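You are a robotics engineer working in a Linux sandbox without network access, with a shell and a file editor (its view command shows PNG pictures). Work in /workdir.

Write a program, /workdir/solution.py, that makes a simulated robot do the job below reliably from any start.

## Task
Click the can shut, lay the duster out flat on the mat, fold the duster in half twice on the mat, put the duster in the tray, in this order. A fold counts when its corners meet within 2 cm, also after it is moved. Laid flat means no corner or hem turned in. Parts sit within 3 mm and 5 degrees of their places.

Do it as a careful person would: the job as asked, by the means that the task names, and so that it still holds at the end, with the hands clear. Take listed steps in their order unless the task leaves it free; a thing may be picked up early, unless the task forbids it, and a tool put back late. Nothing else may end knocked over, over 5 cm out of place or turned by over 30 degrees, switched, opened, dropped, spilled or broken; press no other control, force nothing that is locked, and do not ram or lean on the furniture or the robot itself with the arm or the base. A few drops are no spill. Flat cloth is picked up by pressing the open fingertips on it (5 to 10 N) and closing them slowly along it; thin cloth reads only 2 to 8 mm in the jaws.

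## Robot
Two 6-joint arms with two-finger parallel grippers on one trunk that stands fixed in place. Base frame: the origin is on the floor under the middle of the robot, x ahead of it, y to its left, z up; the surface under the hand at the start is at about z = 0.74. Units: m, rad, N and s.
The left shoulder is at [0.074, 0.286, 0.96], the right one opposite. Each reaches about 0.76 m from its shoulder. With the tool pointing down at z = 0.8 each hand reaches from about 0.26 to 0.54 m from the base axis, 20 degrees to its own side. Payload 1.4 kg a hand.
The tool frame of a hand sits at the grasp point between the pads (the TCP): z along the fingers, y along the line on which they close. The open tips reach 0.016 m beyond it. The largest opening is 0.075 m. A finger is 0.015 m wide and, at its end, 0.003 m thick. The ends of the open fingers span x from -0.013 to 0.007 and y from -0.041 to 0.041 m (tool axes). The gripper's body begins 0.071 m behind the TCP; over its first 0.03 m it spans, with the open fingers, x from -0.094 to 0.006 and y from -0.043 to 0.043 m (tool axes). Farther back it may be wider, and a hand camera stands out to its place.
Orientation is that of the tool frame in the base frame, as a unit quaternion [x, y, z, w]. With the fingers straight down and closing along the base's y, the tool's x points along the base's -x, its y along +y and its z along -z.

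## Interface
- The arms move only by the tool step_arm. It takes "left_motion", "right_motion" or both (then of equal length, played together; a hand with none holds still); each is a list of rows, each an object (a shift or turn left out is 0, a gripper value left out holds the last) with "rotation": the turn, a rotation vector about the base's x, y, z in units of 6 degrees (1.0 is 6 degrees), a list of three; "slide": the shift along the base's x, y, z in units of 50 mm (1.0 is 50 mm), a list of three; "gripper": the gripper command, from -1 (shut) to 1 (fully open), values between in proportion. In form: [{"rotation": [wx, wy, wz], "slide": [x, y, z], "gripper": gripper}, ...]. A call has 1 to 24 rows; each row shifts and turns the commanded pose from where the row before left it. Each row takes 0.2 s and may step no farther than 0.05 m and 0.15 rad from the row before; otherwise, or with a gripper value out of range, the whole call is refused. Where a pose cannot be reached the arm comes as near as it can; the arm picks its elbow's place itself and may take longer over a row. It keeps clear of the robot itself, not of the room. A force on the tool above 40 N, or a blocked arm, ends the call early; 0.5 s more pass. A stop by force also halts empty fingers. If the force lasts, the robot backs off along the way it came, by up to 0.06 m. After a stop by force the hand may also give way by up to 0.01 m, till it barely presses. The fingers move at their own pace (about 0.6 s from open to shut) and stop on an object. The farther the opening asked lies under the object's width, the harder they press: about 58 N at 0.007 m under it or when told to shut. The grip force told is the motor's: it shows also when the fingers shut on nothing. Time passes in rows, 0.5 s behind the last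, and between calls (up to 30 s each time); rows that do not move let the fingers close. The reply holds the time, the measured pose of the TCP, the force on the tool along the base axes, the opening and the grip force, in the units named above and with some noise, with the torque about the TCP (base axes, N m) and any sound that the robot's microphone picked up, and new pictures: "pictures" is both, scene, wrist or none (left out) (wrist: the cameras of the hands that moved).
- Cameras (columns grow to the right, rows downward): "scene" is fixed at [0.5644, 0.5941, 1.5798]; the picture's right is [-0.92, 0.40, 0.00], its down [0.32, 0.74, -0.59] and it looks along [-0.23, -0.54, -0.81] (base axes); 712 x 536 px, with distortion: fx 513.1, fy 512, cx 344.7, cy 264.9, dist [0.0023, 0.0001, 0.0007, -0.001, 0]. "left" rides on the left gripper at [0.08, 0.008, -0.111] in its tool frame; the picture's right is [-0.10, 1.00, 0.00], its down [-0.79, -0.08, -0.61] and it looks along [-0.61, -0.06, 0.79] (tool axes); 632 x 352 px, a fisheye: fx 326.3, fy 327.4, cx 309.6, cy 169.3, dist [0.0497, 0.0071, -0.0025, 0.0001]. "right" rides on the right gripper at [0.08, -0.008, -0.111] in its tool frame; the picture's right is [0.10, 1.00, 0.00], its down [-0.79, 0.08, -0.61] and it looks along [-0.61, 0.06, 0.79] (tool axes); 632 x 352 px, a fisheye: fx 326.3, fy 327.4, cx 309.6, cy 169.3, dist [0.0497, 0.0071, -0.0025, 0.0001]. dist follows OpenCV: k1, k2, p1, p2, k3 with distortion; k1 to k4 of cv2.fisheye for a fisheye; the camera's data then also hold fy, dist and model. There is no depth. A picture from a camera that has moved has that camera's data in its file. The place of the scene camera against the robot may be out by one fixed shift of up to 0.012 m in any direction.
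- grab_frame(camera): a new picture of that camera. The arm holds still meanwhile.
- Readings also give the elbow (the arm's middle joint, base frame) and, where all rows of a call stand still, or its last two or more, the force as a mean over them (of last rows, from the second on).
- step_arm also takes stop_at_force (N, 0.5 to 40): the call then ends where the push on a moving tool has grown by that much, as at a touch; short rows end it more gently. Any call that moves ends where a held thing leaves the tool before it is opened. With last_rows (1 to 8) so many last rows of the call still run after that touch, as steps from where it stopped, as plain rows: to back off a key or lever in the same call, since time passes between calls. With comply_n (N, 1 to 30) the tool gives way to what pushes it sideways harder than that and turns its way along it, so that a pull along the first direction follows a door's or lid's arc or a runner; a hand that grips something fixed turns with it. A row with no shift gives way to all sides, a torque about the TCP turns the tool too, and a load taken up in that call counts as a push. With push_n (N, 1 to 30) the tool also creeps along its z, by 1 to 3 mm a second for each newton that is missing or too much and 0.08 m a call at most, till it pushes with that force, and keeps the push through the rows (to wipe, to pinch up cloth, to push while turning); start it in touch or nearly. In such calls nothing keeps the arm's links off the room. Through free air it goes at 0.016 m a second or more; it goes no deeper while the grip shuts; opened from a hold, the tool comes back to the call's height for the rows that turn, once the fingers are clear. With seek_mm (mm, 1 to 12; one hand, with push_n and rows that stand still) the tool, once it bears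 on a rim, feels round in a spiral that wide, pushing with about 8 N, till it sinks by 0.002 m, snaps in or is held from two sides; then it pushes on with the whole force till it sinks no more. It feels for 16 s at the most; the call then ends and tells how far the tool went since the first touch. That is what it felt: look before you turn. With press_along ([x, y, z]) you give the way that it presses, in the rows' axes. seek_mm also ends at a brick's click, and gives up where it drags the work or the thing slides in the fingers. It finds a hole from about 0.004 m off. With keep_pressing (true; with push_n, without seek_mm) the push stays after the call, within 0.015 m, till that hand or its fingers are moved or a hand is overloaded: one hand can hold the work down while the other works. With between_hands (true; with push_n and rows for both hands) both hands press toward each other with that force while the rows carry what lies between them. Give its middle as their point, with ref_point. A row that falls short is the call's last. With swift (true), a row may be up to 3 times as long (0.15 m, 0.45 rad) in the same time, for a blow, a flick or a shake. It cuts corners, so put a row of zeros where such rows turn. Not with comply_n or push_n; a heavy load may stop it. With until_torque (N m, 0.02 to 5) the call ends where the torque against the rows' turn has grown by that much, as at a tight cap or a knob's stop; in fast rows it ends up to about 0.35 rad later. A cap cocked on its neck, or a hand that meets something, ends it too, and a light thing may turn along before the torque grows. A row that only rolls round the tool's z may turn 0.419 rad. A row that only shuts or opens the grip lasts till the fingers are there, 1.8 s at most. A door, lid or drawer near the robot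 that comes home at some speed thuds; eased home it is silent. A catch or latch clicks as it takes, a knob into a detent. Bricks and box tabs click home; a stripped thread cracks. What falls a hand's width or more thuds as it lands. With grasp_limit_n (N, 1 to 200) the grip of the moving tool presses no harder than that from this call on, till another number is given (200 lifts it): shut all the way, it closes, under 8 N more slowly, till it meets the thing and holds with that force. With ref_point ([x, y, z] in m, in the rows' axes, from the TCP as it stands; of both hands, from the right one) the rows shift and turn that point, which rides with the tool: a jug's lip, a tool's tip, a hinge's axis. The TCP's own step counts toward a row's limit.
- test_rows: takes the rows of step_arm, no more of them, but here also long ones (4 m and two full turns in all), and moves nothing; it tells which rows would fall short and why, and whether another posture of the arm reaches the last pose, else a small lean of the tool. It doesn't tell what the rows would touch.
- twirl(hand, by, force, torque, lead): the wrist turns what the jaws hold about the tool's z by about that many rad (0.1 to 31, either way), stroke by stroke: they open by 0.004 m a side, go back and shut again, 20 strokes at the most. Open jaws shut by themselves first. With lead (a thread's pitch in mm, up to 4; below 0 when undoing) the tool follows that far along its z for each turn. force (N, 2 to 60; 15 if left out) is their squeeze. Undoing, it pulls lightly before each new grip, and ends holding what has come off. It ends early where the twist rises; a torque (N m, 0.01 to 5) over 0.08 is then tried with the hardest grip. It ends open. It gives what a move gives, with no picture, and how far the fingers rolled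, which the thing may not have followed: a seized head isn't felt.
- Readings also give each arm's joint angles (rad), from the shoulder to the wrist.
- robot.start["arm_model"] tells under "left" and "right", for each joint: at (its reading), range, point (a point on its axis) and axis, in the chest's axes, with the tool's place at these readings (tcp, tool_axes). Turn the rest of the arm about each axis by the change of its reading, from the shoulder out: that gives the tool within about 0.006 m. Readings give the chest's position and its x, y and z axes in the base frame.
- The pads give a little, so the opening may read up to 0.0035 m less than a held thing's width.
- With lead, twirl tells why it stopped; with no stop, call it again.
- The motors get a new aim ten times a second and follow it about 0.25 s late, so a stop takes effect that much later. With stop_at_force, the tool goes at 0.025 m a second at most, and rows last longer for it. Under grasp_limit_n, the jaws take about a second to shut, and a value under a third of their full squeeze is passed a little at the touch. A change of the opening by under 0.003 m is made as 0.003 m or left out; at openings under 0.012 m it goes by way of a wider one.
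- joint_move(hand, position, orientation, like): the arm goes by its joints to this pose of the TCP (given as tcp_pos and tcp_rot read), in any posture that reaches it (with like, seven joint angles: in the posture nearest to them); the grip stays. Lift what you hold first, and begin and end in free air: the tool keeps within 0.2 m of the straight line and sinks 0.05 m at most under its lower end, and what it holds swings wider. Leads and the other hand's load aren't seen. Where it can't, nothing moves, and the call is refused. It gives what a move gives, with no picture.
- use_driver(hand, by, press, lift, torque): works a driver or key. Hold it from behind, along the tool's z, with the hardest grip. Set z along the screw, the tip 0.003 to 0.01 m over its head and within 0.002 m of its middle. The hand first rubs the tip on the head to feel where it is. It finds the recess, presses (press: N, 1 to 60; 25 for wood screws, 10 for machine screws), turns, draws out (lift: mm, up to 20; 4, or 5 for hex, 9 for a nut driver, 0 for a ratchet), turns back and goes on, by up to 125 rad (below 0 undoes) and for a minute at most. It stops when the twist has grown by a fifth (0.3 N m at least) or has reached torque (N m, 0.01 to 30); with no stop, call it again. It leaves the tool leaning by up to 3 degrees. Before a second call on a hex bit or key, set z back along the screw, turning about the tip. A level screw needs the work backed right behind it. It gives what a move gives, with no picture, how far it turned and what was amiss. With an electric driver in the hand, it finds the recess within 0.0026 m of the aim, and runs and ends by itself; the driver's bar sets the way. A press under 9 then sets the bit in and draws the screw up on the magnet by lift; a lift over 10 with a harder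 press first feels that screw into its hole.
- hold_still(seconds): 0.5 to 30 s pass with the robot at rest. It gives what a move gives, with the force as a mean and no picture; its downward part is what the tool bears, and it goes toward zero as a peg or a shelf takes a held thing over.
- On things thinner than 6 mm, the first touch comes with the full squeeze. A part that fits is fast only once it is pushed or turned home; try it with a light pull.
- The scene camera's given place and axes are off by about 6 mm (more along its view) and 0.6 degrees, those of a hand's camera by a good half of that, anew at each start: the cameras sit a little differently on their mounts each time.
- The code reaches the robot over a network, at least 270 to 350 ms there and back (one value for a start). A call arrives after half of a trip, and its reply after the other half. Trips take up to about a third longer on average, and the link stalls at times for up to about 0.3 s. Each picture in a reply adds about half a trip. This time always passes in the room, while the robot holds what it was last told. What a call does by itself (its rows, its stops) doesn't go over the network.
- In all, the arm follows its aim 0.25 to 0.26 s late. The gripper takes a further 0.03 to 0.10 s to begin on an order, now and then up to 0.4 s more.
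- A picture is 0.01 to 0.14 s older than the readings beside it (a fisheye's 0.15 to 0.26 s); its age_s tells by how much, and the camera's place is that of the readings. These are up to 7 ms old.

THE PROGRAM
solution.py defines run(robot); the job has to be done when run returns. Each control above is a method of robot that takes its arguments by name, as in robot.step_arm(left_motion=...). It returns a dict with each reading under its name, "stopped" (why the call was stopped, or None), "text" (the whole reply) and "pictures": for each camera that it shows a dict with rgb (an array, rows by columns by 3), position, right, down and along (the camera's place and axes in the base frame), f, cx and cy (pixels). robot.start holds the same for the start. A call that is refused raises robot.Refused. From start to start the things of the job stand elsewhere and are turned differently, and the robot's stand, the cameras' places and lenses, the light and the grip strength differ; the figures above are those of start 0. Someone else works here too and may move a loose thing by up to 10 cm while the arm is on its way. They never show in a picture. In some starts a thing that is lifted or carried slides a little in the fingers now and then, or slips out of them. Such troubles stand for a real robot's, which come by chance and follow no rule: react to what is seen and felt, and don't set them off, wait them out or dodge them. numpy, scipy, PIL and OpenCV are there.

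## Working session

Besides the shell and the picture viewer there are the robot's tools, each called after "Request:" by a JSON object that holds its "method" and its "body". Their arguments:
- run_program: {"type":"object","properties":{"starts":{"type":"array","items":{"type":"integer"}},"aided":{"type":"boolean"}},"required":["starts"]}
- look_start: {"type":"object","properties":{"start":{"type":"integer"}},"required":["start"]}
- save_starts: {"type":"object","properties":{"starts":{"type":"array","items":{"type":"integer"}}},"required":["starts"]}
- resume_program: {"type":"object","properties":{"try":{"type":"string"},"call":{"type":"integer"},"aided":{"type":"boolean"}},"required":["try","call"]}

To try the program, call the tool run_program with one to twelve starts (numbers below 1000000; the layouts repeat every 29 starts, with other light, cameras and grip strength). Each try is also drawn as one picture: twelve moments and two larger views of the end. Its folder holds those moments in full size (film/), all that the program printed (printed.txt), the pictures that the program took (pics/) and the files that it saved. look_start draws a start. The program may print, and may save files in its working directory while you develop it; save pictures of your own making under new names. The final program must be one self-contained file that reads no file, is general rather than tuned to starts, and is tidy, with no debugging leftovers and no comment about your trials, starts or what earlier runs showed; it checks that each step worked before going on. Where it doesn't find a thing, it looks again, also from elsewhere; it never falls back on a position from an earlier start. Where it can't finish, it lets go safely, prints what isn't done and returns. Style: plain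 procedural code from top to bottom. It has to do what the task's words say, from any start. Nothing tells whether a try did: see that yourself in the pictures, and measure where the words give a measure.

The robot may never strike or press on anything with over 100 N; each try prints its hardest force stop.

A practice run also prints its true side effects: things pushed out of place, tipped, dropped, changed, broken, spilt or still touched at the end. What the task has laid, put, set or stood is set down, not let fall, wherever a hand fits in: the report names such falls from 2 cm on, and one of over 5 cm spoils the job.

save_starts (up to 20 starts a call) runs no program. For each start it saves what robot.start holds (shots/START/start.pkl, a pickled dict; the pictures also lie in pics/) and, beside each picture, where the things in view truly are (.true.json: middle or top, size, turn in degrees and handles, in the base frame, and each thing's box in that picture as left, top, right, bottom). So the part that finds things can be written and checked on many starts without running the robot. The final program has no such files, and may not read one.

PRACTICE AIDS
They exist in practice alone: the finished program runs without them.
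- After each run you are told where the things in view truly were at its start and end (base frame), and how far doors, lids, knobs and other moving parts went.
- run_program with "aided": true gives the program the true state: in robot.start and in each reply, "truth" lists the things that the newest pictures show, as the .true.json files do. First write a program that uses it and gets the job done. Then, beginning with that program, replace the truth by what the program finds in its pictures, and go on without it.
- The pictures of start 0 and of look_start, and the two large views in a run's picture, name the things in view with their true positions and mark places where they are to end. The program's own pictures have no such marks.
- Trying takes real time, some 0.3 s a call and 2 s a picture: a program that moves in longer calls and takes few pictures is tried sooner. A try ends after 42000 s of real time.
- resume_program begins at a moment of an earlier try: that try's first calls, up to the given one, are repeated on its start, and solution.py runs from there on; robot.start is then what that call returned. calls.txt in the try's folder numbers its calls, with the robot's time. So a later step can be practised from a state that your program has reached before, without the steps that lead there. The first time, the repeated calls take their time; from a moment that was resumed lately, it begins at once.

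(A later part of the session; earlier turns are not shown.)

```bash
cd /workdir/dev; cat core.py
```

```text
import cv2
import numpy as np
from scipy.optimize import least_squares
from scipy.spatial.transform import Rotation

HANDS = ("left", "right")
SIDE = {"left": 1.0, "right": -1.0}
OTHER = {"left": "right", "right": "left"}
UP = np.array([0.0, 0.0, 1.0])
TABLE = 0.74
OPEN = 0.075
DOWN_TOOL = np.diag([-1.0, 1.0, -1.0])
TIP = np.array([0.003, 0.0, 0.016])
ERROR_TERMS = 24

S = {}


# ---------------------------------------------------------------- geometry

def unit(v):
    v = np.asarray(v, float)
    return v / (np.linalg.norm(v) + 1e-12)


def length(v):
    return float(np.linalg.norm(v))


def rot(v):
    return cv2.Rodrigues(np.asarray(v, float))[0]


def rotvec(R):
    return Rotation.from_matrix(R).as_rotvec()


def heading(v):
    return float(np.degrees(np.arctan2(v[1], v[0])))


def direction(degrees):
    return np.array([np.cos(np.radians(degrees)), np.sin(np.radians(degrees))])


def wrap(degrees, period=360.0):
    return (degrees + period / 2) % period - period / 2


def above(xy, level):
    return np.array([xy[0], xy[1], TABLE + level])


# ---------------------------------------------------------------- arm model

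def tool(yaw, pitch=0.0):
    """Fingers down, turned by yaw and leaning forward by pitch (degrees)."""
    return rot([0, 0, np.radians(yaw)]) @ rot([0, -np.radians(pitch), 0]) @ DOWN_TOOL


def shoulder(hand):
    return np.array([0.06, 0.3 * SIDE[hand], 0.96])


def arm_chain(hand, p, R):
    """Joint points and axes for a TCP pose, and how far it is from the arm's limits."""
    upper, fore = 0.264, 0.2523
    wrist = p - 0.044 * R[:, 0] - 0.1663 * R[:, 2]
    w = wrist - shoulder(hand)
    Z = rot([0, 0, np.arctan2(w[1], w[0])])
    M = Z.T @ R @ DOWN_TOOL
    pitch, side, roll = np.arctan2(M[0, 2], M[2, 2]), -np.arcsin(np.clip(M[1, 2], -1, 1)), np.arctan2(M[1, 0], M[1, 1])
    x, z = np.hypot(w[0], w[1]) - 0.02 + 0.074 * np.sin(pitch), w[2] + 0.074 * np.cos(pitch)
    span = np.hypot(x, z)
    bend = np.arccos(np.clip((span ** 2 - upper ** 2 - fore ** 2) / (2 * upper * fore), -1, 1))
    lift = np.arctan2(x, z) - np.arctan2(fore * np.sin(bend), upper + fore * np.cos(bend))
    elbow = bend + 0.2402
    room = min((upper + fore - span) * 8, 3.054 - elbow, 1.536 - abs(pitch + np.pi - lift - elbow),
               1.536 - abs(side), 2.059 - abs(roll), lift + 1.2)
    P = Z @ rot([0, pitch, 0])
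    top = shoulder(hand) + 0.02 * Z[:, 0]
    points = [shoulder(hand), top, top + upper * Z @ [np.sin(lift), 0, np.cos(lift)], wrist + 0.074 * P[:, 2], wrist, wrist]
    return np.array(points), np.array([UP, Z[:, 1], Z[:, 1], Z[:, 1], P[:, 0], R[:, 2]]), room


def error_basis(hand, p, R):
    """Turn and shift of the tool for each kind of error: joint zeros, mounts, sag and link lengths."""
    points, axes, _ = arm_chain(hand, p, R)
    joint = np.c_[axes, np.cross(axes, p - points)]
    load = np.sum(axes * np.cross(p - 0.04 * R[:, 0] - 0.13 * R[:, 2] - points, -UP), axis=1)
    eye, none = np.eye(3), np.zeros((3, 3))
    links = np.diff(points[1:5], axis=0)
    return np.vstack([0.03 * joint,
                      0.012 * np.c_[eye, np.cross(eye, p - points[0])][:2], 0.007 * np.c_[none, eye],
                      0.008 * np.c_[R.T, none], 0.005 * np.c_[none, R.T],
                      0.1 * (joint * load[:, None])[1:5],
                      0.003 * np.c_[none, links / np.linalg.norm(links, axis=1, keepdims=True)]]).T


def read_pose(hand, reply=None):
    reply = reply or S["reply"]
    return np.array(reply[hand + "_tcp_pos"], float), Rotation.from_quat(reply[hand + "_tcp_rot"]).as_matrix()


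def to_true(hand, p, R):
    """Where the fingertips truly are when the arm reads this pose."""
    e = error_basis(hand, p, R) @ S["error"][hand]
    R = rot(e[:3]) @ R
    return p + e[3:] + R @ (TIP + S["tip"][hand]), R


def to_read(hand, tip, R):
    p, Q = tip - R @ TIP, R
    for _ in range(3):
        e = error_basis(hand, p, Q) @ S["error"][hand]
        p, Q = tip - e[3:] - R @ (TIP + S["tip"][hand]), rot(-e[:3]) @ R
    return p, Q


def pose(hand):
    return to_true(hand, *read_pose(hand))


def aim(hand):
    return to_true(hand, *S["aim"][hand])


def hand_points(tip, R, width):
    """Points on the fingers, the gripper's body and, last, the camera."""
    fingers = [(x, side * (width / 2 + 0.003 + 0.27 * s), -s) for s in (0, 0.015, 0.03, 0.05, 0.07) for side in (-1, 1)
               for x in (0.004, -0.006 - 0.45 * s, -0.016 - 0.9 * s)]
    body = [(x, y, -s) for x in (0.005, -0.045, -0.097) for y in (-0.05, 0, 0.05) for s in (0.087, 0.13, 0.18)]
    return tip + np.array(fingers + body + [(0.04, 0, -0.135), (0.08, 0, -0.121)]) @ R.T


def clearance(points, posts):
    """The least distance from points to upright posts given by their tops."""
    d = points[:, None] - posts[None]
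    d[..., 2] = np.maximum(d[..., 2], 0)
    return float(np.sqrt((d ** 2).sum(2).min())) if len(posts) else 1.0


def margin(hand, tip, R):
    """How easily a pose is reached: below 0 not at all, from 0.2 on freely. The robot's own beam and post count."""
    p, Q = to_read(hand, np.asarray(tip, float), R)
    points = hand_points(p + Q @ TIP, Q, OPEN)
    beam = np.maximum(points[:, 0] - 0.172, points[:, 2] - 0.86).min()
    post = length((points[-1] - shoulder(hand))[:2]) - 0.095
    return min(arm_chain(hand, p, Q)[2], 16 * beam, 16 * post)


def easiest(hand, tip, turns):
    """The first of these turns that the arm reaches with ease, or else the best."""
    tip, best = np.asarray(tip, float), None
    for R in turns:
        room = min(margin(hand, tip, R), 0.2)
        if best is None or room > best[0]:
            best = room, R
        if room >= 0.2:
            break
    return tip, best[1]


def posed(hand, tip, yaw, lean=0.0, most=35.0):
    """A pose at this point with both fingertips level, leaning as nearly as it can by lean."""
    return easiest(hand, tip, (tool(yaw, pitch) for pitch in sorted(np.arange(-20, most + 0.1, 2.5), key=lambda pitch: abs(pitch - lean))))


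def reaching(hand, tip, R):
    """A pose at this point, turned like R but leaning away from the shoulder as far as the arm needs."""
    outward = heading(tip - shoulder(hand))
    return easiest(hand, tip, (tool(outward, tilt) @ tool(outward).T @ R for tilt in np.arange(0, 70, 2.5)))


# ---------------------------------------------------------------- motion

def line(hand, start, goal, step=0.03, rows=None):
    """Poses along a straight way; the wrist rolls the way round that it can."""
    (p0, R0), (p1, R1) = start, goal
    y0, y1 = (heading(p - shoulder(hand)) + wrap(heading(R[:, 1]) - 90 - heading(p - shoulder(hand))) for p, R in (start, goal))
    L0, L1 = tool(y0).T @ R0, tool(y1).T @ R1
    lean = rotvec(L1 @ L0.T)
    rows = rows or max(1, int(np.ceil(max(length(p1 - p0) / step, np.hypot(length(lean), np.radians(y1 - y0)) / 0.13))))
    return [(p0 + (p1 - p0) * t, tool(y0 + (y1 - y0) * t) @ rot(lean * t) @ L0) for t in np.arange(1, rows + 1) / rows]


def next_row(hand, goal):
    """The row that leads to a pose (None: the last one). Friction holds each joint back, so each is sent a little farther."""
    (p0, R0), (sent, turned) = S["aim"][hand], S["sent"][hand]
    p, R = S["aim"][hand] = (p0, R0) if goal is None else to_read(hand, *goal)
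    points, axes, _ = arm_chain(hand, p, R)
    J = np.c_[axes, np.cross(axes, p - points)].T
    turning = np.linalg.lstsq(J, np.r_[rotvec(R @ R0.T), p - p0], rcond=1e-3)[0]
    slack = np.array([0.004, 0.047 * length((points[4] - points[0])[:2]), 0.012, 0.01, 0.01, 0.01])
    S["lead"][hand] = np.clip(S["lead"][hand] + 6 * (turning - np.clip(turning, -0.001, 0.001)), -slack, slack)
    lead = J @ S["lead"][hand]
    slide, turn = p + lead[3:] - sent, rotvec(rot(lead[:3]) @ R @ turned.T)
    share = 1 / max(1, length(slide) / 0.0495, length(turn) / 0.148)
    S["sent"][hand] = sent + share * slide, rot(share * turn) @ turned
    return {"slide": (share * slide / 0.05).tolist(), "rotation": (share * turn / np.radians(6)).tolist()}


def restart(hand):
    """Go on from the pose that the arm reads."""
    S["aim"][hand], S["sent"][hand], S["lead"][hand], S["pressed"][hand] = read_pose(hand), read_pose(hand), np.zeros(6), np.inf


def rebase(hand, change):
    """Take it that the arm's aim has moved unseen, as it does in pressing."""
    for key in ("aim", "sent"):
        S[key][hand] = S[key][hand][0] + change, S[key][hand][1]


def play(paths, widths=None, **options):
    """Send true fingertip poses, one a row (None holds still), with the openings wanted in each row."""
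    widths, count = widths or {}, max(len(path) for path in paths.values())
    for first in range(0, count, 24):
        motions, last = {}, min(count, first + 24)
        for hand, path in paths.items():
            rows = motions[hand + "_motion"] = [next_row(hand, path[k] if k < len(path) else None) for k in range(first, last)]
            for row, width in zip(rows, np.atleast_1d(widths.get(hand, []))[first:]):
                row["gripper"] = float(np.clip(2 * width / OPEN - 1, -1, 1))
        S["reply"] = S["robot"].step_arm(**motions, **{k: v for k, v in options.items() if k != "pictures" or last == count})
        S["heard"] += str(S["reply"].get("heard") or "")
        cut_short = S["reply"]["stopped"] or "hand out of reach" in S["reply"]["text"]
        for hand in paths:
            z, aimed = read_pose(hand)[0][2], S["aim"][hand][0][2]
            if cut_short:
                restart(hand)
            elif "push_n" in options:
                rebase(hand, (z - options["push_n"] / 500 - aimed) * UP)
                S["pressed"][hand] = z
            elif z > S["pressed"][hand] + 0.006:
                rebase(hand, (z - aimed) * UP)
                S["pressed"][hand] = np.inf
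        if cut_short:
            return False
    return True


def move(goals, step=0.04, widths=None, rest=0, **options):
    """Straight lines to the goals, all hands arriving together."""
    starts = {hand: aim(hand) for hand in goals}
    rows = max(len(line(hand, starts[hand], goals[hand], step)) for hand in goals)
    return play({hand: line(hand, starts[hand], goals[hand], rows=rows) + [None] * rest for hand in goals}, widths, **options)


def shift(hands, offset, step=0.03, **options):
    return move({hand: (aim(hand)[0] + offset, aim(hand)[1]) for hand in hands}, step, **options)


def grip(hands, widths, **options):
    return play({hand: [None] * len(widths) for hand in hands}, {hand: widths for hand in hands}, **options)


def press(hands, width, rows, **options):
    """Press the fingertips down. The first row takes up the joints' slack, or the tips would slide outward."""
    return play({hand: [(aim(hand)[0] - 0.005 * UP, aim(hand)[1])] + [None] * rows for hand in hands}, {hand: width for hand in hands}, **options)


def opening(hand):
    return S["reply"][hand + "_opening"]


def height(hand):
    return pose(hand)[0][2] - TABLE


def blocked(hand):
    """Whether something holds the hand up."""
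    return aim(hand)[0][2] - pose(hand)[0][2] < -0.022 or S["reply"][hand + "_wrist_force"][2] > 16


def settle(goals, tolerance=0.002, tries=3, loose=0.008):
    """Correct the hands till they read at these poses."""
    def worst():
        return max(length(p - pose(hand)[0]) + 0.06 * length(rotvec(R @ pose(hand)[1].T)) for hand, (p, R) in goals.items())

    for _ in range(tries):
        if not tolerance < worst() < 0.045 or any(map(blocked, goals)):
            break
        if not move({hand: (aim(hand)[0] + p - pose(hand)[0], R @ pose(hand)[1].T @ aim(hand)[1]) for hand, (p, R) in goals.items()}, 0.012, rest=1):
            return False
    with open("settle.txt", "a") as out: out.write("%s %d %.1f %.1f\n" % (sys._getframe(1).f_code.co_name, _, worst() * 1000, tolerance * 1000)) #dbg
    return worst() < loose


def lower(hand, p, R, **options):
    """Come down the last few centimetres onto a point, straight from above."""
    return (margin(hand, p, R) > 0.05 and move({hand: (p + 0.02 * UP, R)}, 0.015, rest=1, **options)
            and settle({hand: (p + 0.018 * UP, R)}, 0.006, 2, loose=0.015) and not blocked(hand)
            and shift([hand], p + 0.002 * UP - pose(hand)[0], 0.006, rest=1) and settle({hand: (p, R)}))


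def travel(goals, level=0.12, widths=None, **options):
    """Go to the goals over the top of everything on the table."""
    paths = {}
    for hand, (p, R) in goals.items():
        here = aim(hand)
        rise, over = (reaching(hand, above(q, level), Q) if q[2] < TABLE + level - 0.01 else (q, Q) for q, Q in (here, (p, R)))
        paths[hand] = line(hand, here, rise, 0.035) + line(hand, rise, over, 0.045) + line(hand, over, (p, R), 0.025) + [None] * 2
    arrived = play(paths, widths, **options)
    for hand in goals:
        off = read_pose(hand)[0] - S["aim"][hand][0]
        if length(off) > 0.012:
            rebase(hand, off)
    return arrived


def shut(hands, rows=3, **options):
    """Close the fingers; true if each hand then holds something."""
    grip(hands, list(np.linspace(max(map(opening, hands)), 0, rows + 1)[1:]), **options)
    for _ in range(3):
        if S["reply"]["stopped"]:
            grip(hands, [0], **options)
    return holding(hands)


def holding(hands):
    return all(0.0003 < opening(hand) < 0.018 for hand in hands)


# ---------------------------------------------------------------- cameras

def lens(cam):
    return np.array([cam["f"], cam.get("fy", cam["f"])]), np.array([cam["cx"], cam["cy"]]), np.array(cam.get("dist", [0.0] * 5), float)


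def rays(cam, pixels):
    """Unit rays through pixels, in the camera's own axes."""
    f, centre, dist = lens(cam)
    m = (np.asarray(pixels, float).reshape(-1, 2) - centre) / f
    if cam.get("model") == "fisheye":
        bent = angle = np.linalg.norm(m, axis=1) + 1e-9
        for _ in range(6):
            angle = bent / np.polyval(np.r_[dist[3::-1], 1], angle ** 2)
        return np.c_[m * (np.sin(angle) / bent)[:, None], np.cos(angle)]
    d = np.c_[cv2.undistortPoints(m[:, None], np.eye(3), dist)[:, 0], np.ones(len(m))] if len(m) else np.zeros((0, 3))
    return d / np.linalg.norm(d, axis=1, keepdims=True)


def pixels_of(cam, d):
    """Pixels of directions given in the camera's own axes."""
    f, centre, dist = lens(cam)
    if cam.get("model") == "fisheye":
        r = np.hypot(d[:, 0], d[:, 1]) + 1e-12
        angle = np.minimum(np.arctan2(r, d[:, 2]), 1.6)
        return d[:, :2] * (angle * np.polyval(np.r_[dist[3::-1], 1], angle ** 2) / r)[:, None] * f + centre
    x, y = np.clip(d[:, :2] / np.maximum(d[:, 2:], 1e-3), -2, 2).T
    r2 = x * x + y * y
    k = 1 + dist[0] * r2 + dist[1] * r2 ** 2 + dist[4] * r2 ** 3
    return np.c_[x * k + 2 * dist[2] * x * y + dist[3] * (r2 + 2 * x * x),
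                 y * k + 2 * dist[3] * x * y + dist[2] * (r2 + 2 * y * y)] * f + centre


def camera_pose(view, e=None):
    """The camera's true place and axes."""
    if e is None:
        e = view["basis"] @ S["error"][view["name"]]
    E = rot(e[:3])
    return view["pivot"] + e[3:] + E @ (view["position"] - view["pivot"]), E @ view["axes"]


def project(view, points):
    place, axes = camera_pose(view)
    return pixels_of(view, (np.asarray(points, float).reshape(-1, 3) - place) @ axes)


def on_plane(view, pixels, level=0.0):
    """Where pixels lie on a level plane at this height over the table."""
    place, axes = camera_pose(view)
    d = rays(view, pixels) @ axes.T
    return place[:2] + d[:, :2] * ((TABLE + level - place[2]) / np.minimum(d[:, 2], -0.02))[:, None]


def sample(image, pixels):
    q = np.asarray(pixels, np.float32)
    flat = q.reshape(len(q), -1, 2)
    return cv2.remap(image, flat, None, cv2.INTER_LINEAR, borderMode=cv2.BORDER_REPLICATE).reshape(q.shape[:-1] + image.shape[2:])


def make_view(name, reply, picture):
    """A picture with what is needed to place it, in white-balanced log colours."""
    view = dict(picture, name=name, position=np.array(picture["position"], float))
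    u, _, vt = np.linalg.svd(np.array([picture["right"], picture["down"], picture["along"]], float).T)
    view["axes"] = u @ vt
    if name == "scene":
        view["pivot"], view["basis"] = view["position"], np.diag([0.01] * 3 + [0.01] * 3)
    else:
        view["pivot"], view["tool"] = read_pose(name, reply)
        view["basis"], view["opening"] = error_basis(name, view["pivot"], view["tool"]), reply[name + "_opening"]
    x = cv2.GaussianBlur(picture["rgb"].astype(np.float32), (0, 0), 0.8) + 4
    top = x.max(2)
    pale = (x.min(2) > 0.75 * top) & (top > np.percentile(top, 60)) & (top < 250)
    if name not in S["white"] and pale.sum() > 2000:
        S["white"][name] = np.median(x[pale], axis=0)
    white = S["white"].get(name, np.ones(3, np.float32))
    view["log"] = np.log(x * (white.mean() / white)).astype(np.float32)
    return view


def colour(log, name):
    r, g, b = log.transpose(2, 0, 1)
    if name == "green":
        return (g - r > 0.3) & (g - b > 0.08)
    if name == "greenish":
        return (g - r > 0.08) & (g - b > 0.06)
    if name == "wax":
        return (r - b > 0.2) & (r - g > -0.05) & (r - g < 0.6) & (g - b > 0.12)
    if name == "blue":
        return (b - r > 0.55) & (b - g > 0.35)
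    return (r - b > 0.33) & ((r - g > 0.03) | (r > 5.45)) & (r - g < 0.6) & (g - b > 0.17)


def overhead(view, centre, half, level, cell):
    """The picture spread on a level plane: the places of the cells, their colours and which of them it covers."""
    steps = np.arange(-half, half, cell)
    grid = np.stack(np.meshgrid(steps, steps, indexing="ij"), -1) + centre[:2]
    pixels = project(view, np.c_[grid.reshape(-1, 2), np.full(len(steps) ** 2, TABLE + level)]).reshape(grid.shape)
    return grid, sample(view["log"], pixels), np.all((pixels > 1) & (pixels < np.array(view["log"].shape[1::-1]) - 2), axis=-1)


def blobs(mask, smallest):
    """The connected parts of a mask, largest first."""
    count, labels, stats, _ = cv2.connectedComponentsWithStats(mask.astype(np.uint8))
    return [labels == i for i in np.argsort(-stats[1:, 4]) + 1 if stats[i, 4] >= smallest]


def tidy(mask, size=3):
    return cv2.morphologyEx(mask.astype(np.uint8), cv2.MORPH_OPEN, np.ones((size, size), np.uint8)) > 0


def outline(mask):
    """Border pixels of a mask, and the outward direction at each."""
    contours, _ = cv2.findContours(mask.astype(np.uint8), cv2.RETR_LIST, cv2.CHAIN_APPROX_NONE)
    if not contours:
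        return np.zeros((0, 2)), np.zeros((0, 2))
    p = np.vstack(contours)[:, 0]
    soft = cv2.GaussianBlur(mask.astype(np.float32), (0, 0), 2.5)
    n = -np.c_[cv2.Sobel(soft, -1, 1, 0)[p[:, 1], p[:, 0]], cv2.Sobel(soft, -1, 0, 1)[p[:, 1], p[:, 0]]]
    inside = (p.min(1) > 5) & (p[:, 0] < mask.shape[1] - 6) & (p[:, 1] < mask.shape[0] - 6)
    return p[inside].astype(float), (n / (np.linalg.norm(n, axis=1, keepdims=True) + 1e-9))[inside]


def table_border(view, mask):
    """Exact pixels of a dark mask's border where the pale table lies behind it."""
    p, n = outline(mask)
    if not len(p):
        return p
    t = np.arange(-3, 5.1, 0.5)
    r, g, b = sample(view["log"], p[:, None] + n[:, None] * t[:, None]).transpose(2, 0, 1)
    good = (np.abs(r - g)[:, -1] < 0.1) & (np.abs(b - g)[:, -1] < 0.12) & (r[:, -1] - r[:, 0] > 0.7)
    v = np.exp(r)
    share = np.clip((v[:, -1:] - v) / (v[:, -1:] - v[:, :1] + 1e-6), 0, 1)
    return (p + n * (t[0] - 0.25 + 0.5 * share.sum(1))[:, None])[good]


# ---------------------------------------------------------------- calibration on the mat's edges

def mat_corners(mat=None):
    x, y, turn, a, b = S["mat"] if mat is None else mat
    return np.array([[a, b], [-a, b], [-a, -b], [a, -b]]) @ rot([0, 0, turn])[:2, :2].T + [x, y]


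def mat_pixels(view):
    parts = blobs(tidy(colour(view["log"], "green"), 5), 600)
    if not parts:
        return np.zeros((0, 2))
    return table_border(view, np.any([m for m in parts if m.sum() > 0.2 * parts[0].sum()], axis=0))


def edge_misfit(view, x, sides=None):
    """Pixel distances from the seen mat edge to the model; x is the camera's error, then the mat."""
    place, axes = camera_pose(view, x[:6])
    d = view["edge"] @ axes.T
    a = np.c_[mat_corners(x[6:]), np.full(4, TABLE)] - place
    b = np.roll(a, -1, axis=0)
    n = np.cross(a, b)
    n /= np.linalg.norm(n, axis=1, keepdims=True)
    off = d @ n.T
    if sides is None:
        a, b = (v / np.linalg.norm(v, axis=1, keepdims=True) for v in (a, b))
        beyond = np.maximum(0, np.maximum(-d @ np.cross(n, a).T, -d @ np.cross(b, n).T))
        sides = np.argmin(np.hypot(off, beyond), axis=1)
    return off[np.arange(len(d)), sides] * view["f"], sides


def calibrate(scales=(3.0, 1.5)):
    """Fit the mat, the scene camera and both arms' errors to all mat edges seen so far."""
    spans = {"scene": slice(5, 11), "left": slice(11, 11 + ERROR_TERMS), "right": slice(11 + ERROR_TERMS, None)}
    for scale in scales:
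        x = np.r_[S["mat"], S["error"]["scene"], S["error"]["left"], S["error"]["right"]]
        prior = np.r_[np.full(5, 1 / 0.03 ** 2), np.ones(len(x) - 5)]
        H, g = np.diag(prior), prior * (x - np.r_[S["mat_seen"], np.zeros(len(x) - 5)])
        for view in S["edges"]:
            local = np.r_[view["basis"] @ S["error"][view["name"]], S["mat"]]
            r, sides = edge_misfit(view, local)
            J = np.array([edge_misfit(view, local + 1e-5 * e, sides)[0] - r for e in np.eye(11)]).T / 1e-5
            A = np.zeros((len(r), len(x)))
            A[:, :5], A[:, spans[view["name"]]] = J[:, 6:], J[:, :6] @ view["basis"]
            w = (2.0 if view["name"] == "scene" else 0.25) / (1 + (r / scale) ** 2)
            H, g = H + A.T @ (A * w[:, None]), g + A.T @ (w * r)
        x -= np.linalg.solve(H, g)
        S["mat"] = x[:5]
        S["error"] = {name: x[span] for name, span in spans.items()}


def remember_edges(view):
    edge = mat_pixels(view)
    if len(edge) >= 40:
        edge = edge[np.linspace(0, len(edge) - 1, 200 if view["name"] == "scene" else 48).astype(int)]
        S["edges"].append(dict({k: view[k] for k in ("name", "position", "axes", "pivot", "basis", "f")}, edge=rays(view, edge)))


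def views(learn=True):
    """The pictures of the last reply; the mat's edges in them refine the calibration."""
    found = {name: make_view(name, S["reply"], picture) for name, picture in S["reply"].get("pictures", {}).items()}
    if learn:
        for name in HANDS:
            if name in found:
                remember_edges(found[name])
        calibrate()
    return found


def parked(hand, swing=0.0):
    """The hand's pose at rest, swung outward round the shoulder by so many degrees."""
    Z = rot([0, 0, np.radians(swing * SIDE[hand])])
    return shoulder(hand) + Z @ [0.16, 0.11 * SIDE[hand], 0.01], Z @ tool(20 * SIDE[hand])


def in_sight(hand, swing):
    """How many points of a parked arm stand between the scene camera and the work."""
    eye = np.array(S["robot"].start["pictures"]["scene"]["position"])
    sights = np.vstack([hand_points(*parked(hand, swing), OPEN), arm_chain(hand, *parked(hand, swing))[0][2:]]) - eye
    shadows = eye[:2] + sights[:, :2] * (TABLE - eye[2]) / np.minimum(sights[:, 2:], -0.01)
    return np.all(np.abs(shadows - [0.42, 0.1]) < [0.24, 0.4], axis=1).sum()


def picture_of(name):
    return make_view(name, S["reply"], S["robot"].grab_frame(camera=name)["pictures"][name])


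def look():
    """A new scene picture; a parked arm that would hide the work swings aside for it."""
    arcs = {}
    for hand in HANDS:
        swing = min(range(0, 106, 15), key=lambda swing: in_sight(hand, swing) + swing / 8)
        if swing and length(aim(hand)[0] - parked(hand)[0]) < 0.05:
            arcs[hand] = [parked(hand, angle) for angle in range(0, swing + 1, 5)]
    if arcs:
        play({hand: arc + [None] * 2 for hand, arc in arcs.items()})
    view = picture_of("scene")
    if arcs:
        play({hand: arc[::-1] for hand, arc in arcs.items()})
    return view


def find_fingertips(hand, shots):
    """How far the fingertips lie from where the hand's camera expects them."""
    view = shots[0]
    bright = np.max([2.5 * np.exp(v["log"].max(2)) - 1.5 * np.exp(v["log"].min(2)) for v in shots], axis=0)

    def expected(offset):
        tips = view["pivot"] + (offset + [[0.0065, -0.0388, 0.0135], [0.0065, 0.0388, 0.0135]]) @ view["tool"].T
        return pixels_of(view, (tips - view["position"]) @ view["axes"])

    seen = []
    for u, v in np.round(expected(np.zeros(3))).astype(int):
        patch = cv2.resize(bright[v - 30:v + 45, u - 30:u + 30], None, fx=4, fy=4, interpolation=cv2.INTER_LINEAR)
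        dark = blobs(patch < 0.6 * np.percentile(patch, 5) + 0.4 * np.percentile(patch, 50), 1000)
        if not dark or dark[0][0].any():
            return np.zeros(3)
        rows, columns = np.nonzero(dark[0])
        seen.append([u - 30.4 + columns[rows < rows.min() + 8].mean() / 4, v - 30.4 + rows.min() / 4])
    fit = least_squares(lambda d: np.r_[(expected(d) - seen).ravel(), d / 0.008], np.zeros(3))
    return fit.x if length(fit.x) < 0.015 else np.zeros(3)


def begin(robot):
    S.clear()
    S.update(robot=robot, done=0, reply=robot.start, edges=[], white={}, heard="", aim={}, sent={}, lead={}, pressed={},
             tip={hand: np.zeros(3) for hand in HANDS},
             error={"scene": np.zeros(6), "left": np.zeros(ERROR_TERMS), "right": np.zeros(ERROR_TERMS)})
    for hand in HANDS:
        restart(hand)


def find_mat(view):
    if len(mat_pixels(view)) < 200:
        return False
    points = on_plane(view, outline(blobs(tidy(colour(view["log"], "green"), 7), 1)[0])[0])
    centre, size, turn = cv2.minAreaRect(points.astype(np.float32))
    if abs(wrap(turn, 180)) > 45:
        size = size[::-1]
    S["mat"] = S["mat_seen"] = np.r_[centre, np.radians(wrap(turn, 90)), np.array(size) / 2]
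    remember_edges(view)
    calibrate((30, 10, 3))
    return True


def park(hands=HANDS):
    """Bring the open hands out of the scene camera's way; an arm that is stuck draws back a little first."""
    for _ in range(3):
        if travel({hand: parked(hand) for hand in hands}, widths={hand: OPEN for hand in hands}):
            break
        for hand in hands:
            p, R = pose(hand)
            move({hand: reaching(hand, p + 0.04 * unit(above(shoulder(hand) + [0.25, 0, 0], 0.25) - p), R)})


def survey():
    """Find the mat, then view it with both hands to learn where the arms truly are."""
    park()
    if not find_mat(look()):
        return False
    x, y = S["mat"][:2]
    shots = {hand: [] for hand in HANDS}
    plan = [((-0.20, 0.20, 0.22), 35, 0), ((-0.02, 0.20, 0.13), 75, 10), ((-0.17, 0.13, 0.11), 5, 15), ((-0.10, 0.17, 0.20), 45, 25)]
    for (dx, dy, level), yaw, pitch in plan:
        move({hand: posed(hand, above((max(x + dx, 0.23), y + dy * SIDE[hand]), level), -yaw * SIDE[hand], pitch) for hand in HANDS},
             0.048, rest=2, pictures="wrist")
        for hand, view in views(False).items():
            shots[hand].append(view)
            remember_edges(view)
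    calibrate((40, 20, 10, 5, 3, 1.5, 1.5))
    for hand in HANDS:
        S["tip"][hand] = find_fingertips(hand, shots[hand])
    return True
```

```bash
cd /workdir/dev; cat fold.py see.py
```

```text
# ---------------------------------------------------------------- folding

def hem_ends(view, ends, yaw):
    """A hem's two corners, found near where they are expected, and the place on the hem midway between them."""
    middle = np.mean(ends, axis=0)
    parts = duster_borders(view, middle, 0.19)
    found = [outermost(parts, heading(tip - middle - HEM / 2 * direction(yaw)), tip, 0.035) for tip in ends]
    print(" ends", [c and (round(c["angle"]), round(c["blunt"] * 1000)) for c in found]) #dbg
    ends = np.array([corner["tip"] if corner else tip for corner, tip in zip(found, ends)])
    middle = ends.mean(0)
    hem = outermost(parts, yaw + 180, middle, 0.02)
    return ends, middle + ((hem["point"] - middle) @ direction(yaw) if hem else 0) * direction(yaw)


def take_side(hand, near, far):
    """Pinch a side hem midway between its corners; if they then lie unequally far from the fingers, smooth it and pinch anew."""
    along, ends, back = unit(far - near), (near, far), 0.003
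    yaw = heading(along) - 90 * SIDE[hand]
    for attempt, (inside, width) in enumerate(((0.006, 0.046), (0.008, 0.046), (0.006, 0.048), (0.014, 0.056))):
        spot = np.mean(ends, axis=0)
        view = hover(hand, spot + 0.03 * direction(yaw), posed(hand, above(spot, 0.12), yaw)[1], 0.13)
        ends, spot = hem_ends(view, ends, yaw)
        t = side_truth(view, hand, "side", spot, yaw) #dbg
        spot = spot + inside * direction(yaw) - back * along
        R = posed(hand, above(spot, 0), yaw)[1]
        travel({hand: (above(spot, 0.04), R)}, 0.08, {hand: width})
        if pinch(hand, spot, R, width):
            shift([hand], 0.01 * UP, rest=2, pictures="wrist")
            drawn, _ = hem_ends(hand_view(hand), ends + width / 2 * np.array([along, -along]), yaw)
            surplus = 2 * (pose(hand)[0][:2] - drawn.mean(0)) @ along
            u = side_truth(views(False)[hand], hand, "drawn", pose(hand)[0][:2], yaw); print(" middle %s got %.0f surplus %.0f:%.0f" % (hand[0], (S["pinched"] - t) @ along * 1000, surplus * 1000, 2000 * (pose(hand)[0][:2] - u) @ along)) #dbg
            if abs(surplus + 0.004) < 0.011 + 0.003 * attempt:
                return True
            back = 0.003 + np.clip(surplus / 8, -0.004, 0.004)
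            move({hand: (above(aim(hand)[0], 0.008), R)}, 0.012)
            press([hand], 0, 5, **PRESS)
            grip([hand], width * np.array([0.2, 0.4, 0.6, 0.8, 1, 1, 1]), **PRESS)
    return False


def check_corner(hand, corner, inward, level):
    """Look closely at a folded corner; gives its tip and how far apart its layers end."""
    spot = corner + 0.03 * direction(inward)
    view = hover(hand, spot, posed(hand, above(spot, 0.08), inward)[1], 0.075)
    keep_view(view, hand, sys._getframe(1).f_code.co_name, *layer_gap(view, corner, inward, level), inward, level) #dbg
    return layer_gap(view, corner, inward, level)


def corners_meet(four):
    """Whether the duster's own four corners meet on the mat; one that is rolled back gets two strokes and a second look."""
    inward = heading(four[2]["tip"] - four[0]["tip"])
    corner, gap = check_corner("right", four[0]["tip"], inward, 0.007)
    if gap > S["meet"]:
        park(["right"])
        for back in (0.05, 0.012):
            iron("left", corner + back * direction(inward), inward + 180)
        park(["left"])
        gap = check_corner("right", corner, inward, 0.007)[1]
    return gap < S["meet"]


def fold_once(four):
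    """Lift the duster by the middles of its side hems till its halves hang together, and draw them flat onto the mat."""
    if not (take_side("right", four[0]["tip"], four[1]["tip"]) and take_side("left", four[3]["tip"], four[2]["tip"])):
        return False
    span = min(length((pose("left")[0] - pose("right")[0])[:2]), HEM - 0.016) - 0.003
    start = np.array([max(0.305, S["mat"][0] - 0.145), S["mat"][1]])
    sweep(between_hands(), 0, span, [(0.0, 0.06), (0.0, 0.2)], 90)
    sweep(start, 0, span, [(-0.05, 0.2)], 90)
    sweep(start, 0, span, [(-0.045, 0.165), (0.015, 0.115), (0.09, 0.045), (0.13, 0.012)], 90)
    settle(side_by_side(start + [0.13, 0], 0, span, 0.008, 90), 0.002, 2)
    grip(HANDS, [0.016] * 3)
    shift(HANDS, np.array([0.038, 0, 0]), 0.008, rest=1)
    release(HANDS)
    S["doubled"] = -135
    pairs("released") #dbg
    four, _ = four_corners(find_duster()[0])
    return bool(four) and max(check_corner(hand, four[k]["tip"], -45 * SIDE[hand], 0.003)[1] for hand, k in (("left", 3), ("right", 0))) < S["meet"]


def find_strip():
    """The middles of the right and left ends of the duster, if it lies folded once on the mat."""
    border, sure = find_duster()
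    four, sides = four_corners(border)
    print("strip? %.3f" % area_of(border), sides, four and [(round(c["angle"]), round(c["blunt"] * 1000)) for c in four]); pairs(" truly") #dbg
    if not (0.44 < area_of(border) < 0.54 and sides[::2].min() > 0.265 and np.abs(sides[1::2] - HEM / 2 + 0.006).max() < 0.02 and beyond_mat(border) < 0.01):
        return None
    return (four[0]["tip"] + four[1]["tip"]) / 2, (four[2]["tip"] + four[3]["tip"]) / 2


def find_end(spot, inward, yaw):
    """Look at an end of the folded duster from above; gives its right and left corners, seen from outside, or None."""
    view = hover("left", spot - 0.035 * direction(yaw), posed("left", above(spot, 0.1), yaw)[1], 0.13, OPEN)
    ends = []
    for side in (-1, 1):
        near = spot + side * HEM / 4 * direction(inward + 90)
        tips = [c["tip"] for c in corners_in(view, spot, 0.14, 0.004) if abs(wrap(c["inward"] - inward + 45 * side)) < 30
                and 55 < c["angle"] < 125 and max(c["hems"]) > 0.02 and length(c["tip"] - near) < 0.03]
        ends.append(min(tips, key=lambda tip: tip @ direction(inward - 45 * side), default=near))
    print(" end", ends) #dbg
    return ends


def scoop(hand, spot, yaw, step, width, push):
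    """One finger pins the layers down; the other slides along the mat and pushes their edges up into a ridge against it."""
    way = direction(yaw - 90)
    middle = spot + (width / 2 - 0.006) * way
    upright = posed(hand, above(middle, 0), yaw, most=40)[1]

    def astride(gap):
        return tilted(upright, way, np.degrees(step / max(gap + 0.003, 0.025)) + 1.1)

    travel({hand: (above(middle - 0.006 * way, 0.046), astride(width))}, 0.06, {hand: width})
    if not (lower(hand, above(middle, 0.011), astride(width)) and press([hand], width, 7, **push)):
        return False
    film(hand, "r%.1f" % np.degrees(pose(hand)[1][2, 1])); trace = ["slid %.0f" % (length(middle - pose(hand)[0][:2]) * 1000)] #dbg
    middle = pose(hand)[0][:2]
    S["pinched"] = middle + (width / 2 - 0.006) * way
    for gap in np.linspace(width, 0, 6)[1:]:
        ahead = middle + (width - max(gap, 0.006)) / 2 * way - pose(hand)[0][:2]
        goal = aim(hand)[0] + np.r_[ahead, 0], astride(gap) @ pose(hand)[1].T @ aim(hand)[1]
        if not play({hand: line(hand, aim(hand), goal, rows=2)}, {hand: [gap + width / 10, gap]}, **push):
            grip([hand], [opening(hand)] * 4, **push)
            trace.append("STOP") #dbg
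        trace.append("%.1f/%.0f/%.0f" % (np.degrees(abs(pose(hand)[1][2, 1]) - abs(astride(gap)[2, 1])), (middle + (width - opening(hand)) / 2 * way - pose(hand)[0][:2]) @ way * 1000, S["reply"][hand + "_wrist_force"][2])) #dbg
    shut([hand], 1)
    print(" scoop", *trace, "o %.1f" % (opening(hand) * 1000)); film(hand, "o%.1f" % (opening(hand) * 1000)) #dbg
    return holding([hand])


def let_go(hand, way):
    """Open the fingers, nudge the ridge that they held over toward the hem and rise."""
    grip([hand], [0.02, 0.03, 0.03, 0.03])
    shift([hand], np.r_[0.02 * way, 0.0], 0.01)
    shift([hand], 0.05 * UP)


def lift_clear(hand, way, yaw, place, thickness):
    """Lift what was scooped up off its place; if it is too thin for all layers, or one stays lying there, lay it back."""
    start = pose(hand)[0][:2]
    if opening(hand) > thickness:
        carry(hand, start, way, yaw, [(0.025, 0.03), (0.06, 0.055)], pictures="wrist")
        _, log, seen = overhead(hand_view(hand), place, 0.008, 0.002, 0.002)
        print(" behind %.2f seen %.2f" % (colour(log, "yellow").mean(), seen.mean())); film(hand, "lift"); pairs("lifted") #dbg
        if holding([hand]) and (colour(log, "yellow") & seen).sum() < 0.4 * seen.sum() + 3:
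            return True
        carry(hand, start, way, yaw, [(0.025, 0.03)])
    carry(hand, start, way, yaw, [(0.0, 0.014)])
    let_go(hand, -way)
    iron(hand, start - 0.045 * way, heading(-way))
    return False


def fold_again(right, left, attempt):
    """Scoop up the strip's left end, carry it over to just short of the right end and smooth its hem out."""
    hand, face, width = "left", heading(left - right), (0.046, 0.056, 0.046)[attempt]
    (d, c), (b, a) = find_end(left, face + 180, face - 90), find_end(right, face, face - 90)
    goal = a + 0.002 * unit(a - b)
    yaw, way, spot = heading(c - d), unit(goal - d), d + (0.42, 0.3, 0.5)[attempt] * (c - d)
    if not (scoop(hand, spot, yaw, 0.0019, width, dict(PRESS, push_n=12))
            and lift_clear(hand, way, yaw, spot + 0.016 * way, (0.0034, 0.0034, 0.0)[attempt])):
        return False
    start, yaw = S["pinched"], 2 * heading(way) + 180 - yaw
    far = (d + goal - 2 * start) @ way - 0.004
    carry(hand, start, way, yaw, [(0.11, 0.07), (far - 0.06, 0.055), (far - 0.015, 0.022)])
    settle({hand: (above(start + far * way, 0.014), aim(hand)[1])}, 0.002, 2)
    film(hand, "coming"); pairs("coming") #dbg
    let_go(hand, way)
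    for share in (0.55, 0.18):
        iron(hand, a + share * (b - a) - 0.008 * way, heading(way))
    return True


def square_corners(border, face=0.0):
    """An outline's corners if it is that of the duster folded twice, else None."""
    print("square? %.3f" % area_of(border), np.array(cv2.minAreaRect(border.astype(np.float32))[1]) if len(border) else [0]); pairs(" truly") #dbg
    if 0.21 < area_of(border) < 0.3 and all(0.13 < side < 0.18 for side in cv2.minAreaRect(border.astype(np.float32))[1]):
        return four_corners(border, face)[0]
    return None


def stow(four, attempt):
    """Take the folded duster by its closed corner, where all layers pull alike, and draw it over the rim into the tray."""
    hand, width = "left", (0.047, 0.052, 0.047)[attempt]
    S["tray"] = search_tray() or S["tray"]
    face, spot = heading(four[2]["tip"] - four[0]["tip"]), four[2]["point"]
    view = hover(hand, spot + 0.02 * direction(face - 90), posed(hand, above(spot, 0), face - 90, most=40)[1], 0.08)
    corner = outermost(duster_borders(view, spot, 0.1, 0.005), face, spot, 0.04)
    if corner is None or not scoop(hand, corner["point"], face - 90, 0.0024, width, dict(PRESS, push_n=9.5)):
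        return False
    pairs("scooped") #dbg
    if opening(hand) < (0.0028, 0.0024, 0.0015)[attempt]:
        release([hand], 0.04)
        return False
    carry(hand, pose(hand)[0][:2], direction(face), face - 90, [(0.0, 0.03), (0.01, 0.045)])
    middle, face = S["tray"][0], wrap(S["tray"][1], 90) + 50
    carry(hand, middle, direction(face), face - 90, [(-0.15, 0.07), (-0.06, 0.09), (0.01, 0.09)])
    pairs("rim") #dbg
    if not holding([hand]):
        return False
    carry(hand, middle, direction(face), face - 90, [(0.04, 0.03), (0.058, 0.01)])
    release([hand], 0.04)
    return True


def lies_in_tray():
    """Whether the duster lies in the tray as a small square whose corners meet."""
    set_down()
    middle, turn = S["tray"]
    four = square_corners(duster_border(overlook("left", middle, 0.2), middle, 0.19, 0.01)[0], turn)
    return (four is not None and length((four[0]["tip"] + four[2]["tip"]) / 2 - middle) < 0.035
            and check_corner("left", four[0]["tip"], heading(four[2]["tip"] - four[0]["tip"]), 0.012)[1] < S["meet"])


# ---------------------------------------------------------------- seeing the duster

HEM = 0.297
STEP = 0.002


def covered(view):
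    """The pixels that the robot itself fills."""
    log = view["log"]
    mask = tidy((np.ptp(log, axis=2) < 0.22) & (log.max(2) < 4.3), 5).astype(np.uint8)
    if view["name"] == "scene":
        return mask
    points = project(view, hand_points(*to_true(view["name"], view["pivot"], view["tool"]), view["opening"]))
    fingers = points[:30].reshape(5, 2, 3, 2)
    for part in (fingers[:, 0], fingers[:, 1], fingers[4]):
        cv2.fillConvexPoly(mask, cv2.convexHull(part.reshape(-1, 2).astype(np.int32)), 1)
    return cv2.dilate(mask, np.ones((9, 9), np.uint8))


def duster_borders(view, centre, half, level=0.003):
    """The outlines of the duster's visible parts, largest first: points anticlockwise in even steps, and which are not hidden."""
    cell = 0.0015 if half > 0.2 else 0.001
    grid, log, seen = overhead(view, centre, half, level, cell)
    hidden = ~seen | (overhead(dict(view, log=covered(view)), centre, half, level, cell)[1] > 0)
    hidden[[0, -1]] = hidden[:, [0, -1]] = True
    hidden = cv2.dilate(hidden.astype(np.uint8), np.ones((5, 5), np.uint8)) > 0
    borders = []
    for part in blobs(tidy(colour(log, "yellow") & seen), 0.0005 / cell ** 2):
        columns, rows = max(cv2.findContours(part.astype(np.uint8), cv2.RETR_EXTERNAL, cv2.CHAIN_APPROX_NONE)[0], key=len)[:, 0].T
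        points = sum(np.roll(grid[rows, columns], k, axis=0) for k in (-1, 0, 1)) / 3
        walked = np.r_[0, np.cumsum(np.linalg.norm(np.diff(points, axis=0), axis=1))]
        picks = np.searchsorted(walked, np.arange(0, walked[-1], STEP))
        if cv2.contourArea(points.astype(np.float32), True) < 0:
            picks = picks[::-1]
        borders.append((points[picks], ~hidden[rows, columns][picks]))
    return borders


def duster_border(view, centre, half, level=0.003):
    return (duster_borders(view, centre, half, level) or [(np.zeros((0, 2)), np.zeros(0, bool))])[0]


def hem_from(border, sure, start, way):
    """The straight stretch of outline that leaves a point: a point on it, its direction and its length."""
    found = border[start], unit(border[(start + 10 * way) % len(border)] - border[start]), 0.0
    for reach in (0.025, 0.04, 0.06, 0.08, 0.12, 0.16, 0.2, 0.25):
        picks = (start + way * np.arange(4, int(reach / STEP))) % len(border)
        middle = border[picks].mean(0)
        along, across = np.linalg.svd(border[picks] - middle, full_matrices=False)[2]
        if not sure[picks].all() or np.abs((border[picks] - middle) @ across).max() > 0.002 + 0.025 * reach:
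            break
        found = (middle, along * np.sign(along @ found[1]), reach) if reach < 0.1 else found[:2] + (reach,)
    return found


def corners_of(border, sure):
    """The outline's tips. Ways and hems are the directions and straight lengths to the right and left, seen from outside."""
    ahead, behind = np.roll(border, -10, axis=0) - border, np.roll(border, 10, axis=0) - border
    angles = np.degrees(np.arctan2(behind[:, 1], behind[:, 0]) - np.arctan2(ahead[:, 1], ahead[:, 0])) % 360
    sharpest = np.min([np.roll(angles, k) for k in range(-7, 8)], axis=0) if len(border) else angles
    corners = []
    for i in np.nonzero((angles == sharpest) & (angles < 140) & sure)[0]:
        (a, right, hem_a), (b, left, hem_b) = hem_from(border, sure, i, 1), hem_from(border, sure, i, -1)
        angle, tip = (heading(left) - heading(right)) % 360, border[i]
        if 60 < angle < 120 and min(hem_a, hem_b) > 0:
            tip = a + right * np.linalg.solve(np.c_[right, -left], b - a)[0]
        blunt = np.linalg.norm(border - tip, axis=1).min()
        corners.append({"tip": tip, "point": border[i], "angle": angle, "inward": heading(right) + angle / 2, "ways": (right, left),
                        "hems": (hem_a, hem_b), "blunt": blunt, "clean": abs(angle - 90) < 15 and min(hem_a, hem_b) > 0.03 and blunt < 0.008})
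    return corners


def corners_in(view, centre, half, level=0.003):
    return [corner for part in duster_borders(view, centre, half, level) for corner in corners_of(*part)]


def area_of(border):
    """An outline's area as a share of the whole duster's."""
    return cv2.contourArea(border.astype(np.float32)) / HEM ** 2 if len(border) else 0.0


def corner_at(border, sure, point, inward):
    """The corner at a point of an outline; where the outline is round, a blunt one stands in."""
    near = [c for c in corners_of(border, sure) if length(c["point"] - point) < 0.012 and abs(wrap(c["inward"] - inward)) < 50]
    blunt = {"tip": point, "point": point, "angle": 180, "inward": inward, "ways": (direction(inward - 45), direction(inward + 45)),
             "hems": (0, 0), "blunt": 0.02, "clean": False}
    return min(near, key=lambda c: length(c["point"] - point), default=blunt)


def outermost(parts, outward, centre=(0, 0), reach=np.inf):
    """The visible corner that stands out farthest in a direction, within reach of a point, or None."""
    found = []
    for border, sure in parts:
        points = border[sure & (np.linalg.norm(border - centre, axis=1) < reach)]
        if len(points):
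            found.append(corner_at(border, sure, points[np.argmax(points @ direction(outward))], outward + 180))
    return max(found, key=lambda c: c["point"] @ direction(outward), default=None)


def four_corners(border, face=0.0):
    """The outline's corners toward near right, far right, far left and near left, and the sides that end at them."""
    if not len(border):
        return None, np.zeros(4)
    four = [outermost([(border, np.ones(len(border), bool))], face + outward) for outward in (-135, -45, 45, 135)]
    return four, np.array([length(four[k]["tip"] - four[k - 1]["tip"]) for k in range(4)])


def beyond_mat(border):
    """How far an outline reaches over the mat's edge."""
    x, y, turn, a, b = S["mat"]
    return float((np.abs((border - [x, y]) @ rot([0, 0, turn])[:2, :2]) - [a, b]).max())


def layer_gap(view, near, inward, level):
    """At a folded corner: the tip that all layers' hems frame, and how far apart the layers' own tips lie. Edges show as fine shadows."""
    grid, log, seen = overhead(view, near + 0.03 * direction(inward), 0.075, level, 0.0005)
    hems, lost = np.array([direction(inward - 45), direction(inward + 45)]), 0.04
    cloth = blobs(tidy(colour(log, "yellow") & seen), 8000)
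    if not cloth:
        return near, lost
    shade = cv2.GaussianBlur(log[..., :2].mean(2), (0, 0), 1.3)
    slope = np.dstack([cv2.Sobel(shade, -1, 0, 1), cv2.Sobel(shade, -1, 1, 0)])
    slope /= np.median(np.linalg.norm(slope[cloth[0]], axis=1)) + 1e-6
    steep = np.linalg.norm(slope, axis=2)
    plain = cloth[0] & ~np.any(blobs((steep > 2.4) & (np.abs(slope @ direction(inward)) > 0.3 * steep), 70), axis=0)
    top = blobs(cv2.distanceTransform(plain.astype(np.uint8), cv2.DIST_L2, 5) > 10, 1000)

    def tip_of(mask, reach):
        inside = grid[mask] @ hems.T
        return inside[inside.sum(1) < inside.sum(1).min() + reach].min(0) @ hems

    tip = tip_of(cloth[0], 0.03)
    depth = (grid - tip) @ hems.T
    inner = (cv2.erode(cloth[0].astype(np.uint8), np.ones((21, 21), np.uint8)) > 0) & (depth.min(2) > 0.026) & (depth.sum(2) < 0.1)
    flap = (np.abs(slope[inner] @ direction(inward)) > 3.5).sum()
    DBG[:] = grid, log, top and top[0], ~plain, flap, [] #dbg
    if not top or flap > 200:
        return tip, lost
    tips = [tip_of(top[0], 0.008) - 0.011 * direction(inward)]
    for k, short in enumerate(hems @ (tips[0] - tip)):
        if short > 0.007:
            tips.append(tip_of(cloth[0] & (depth[..., k] < short - 0.004), 0.004))
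    DBG[5] = tips #dbg
    return tip, max(length(a - b) for a in tips for b in tips + [tip])
```

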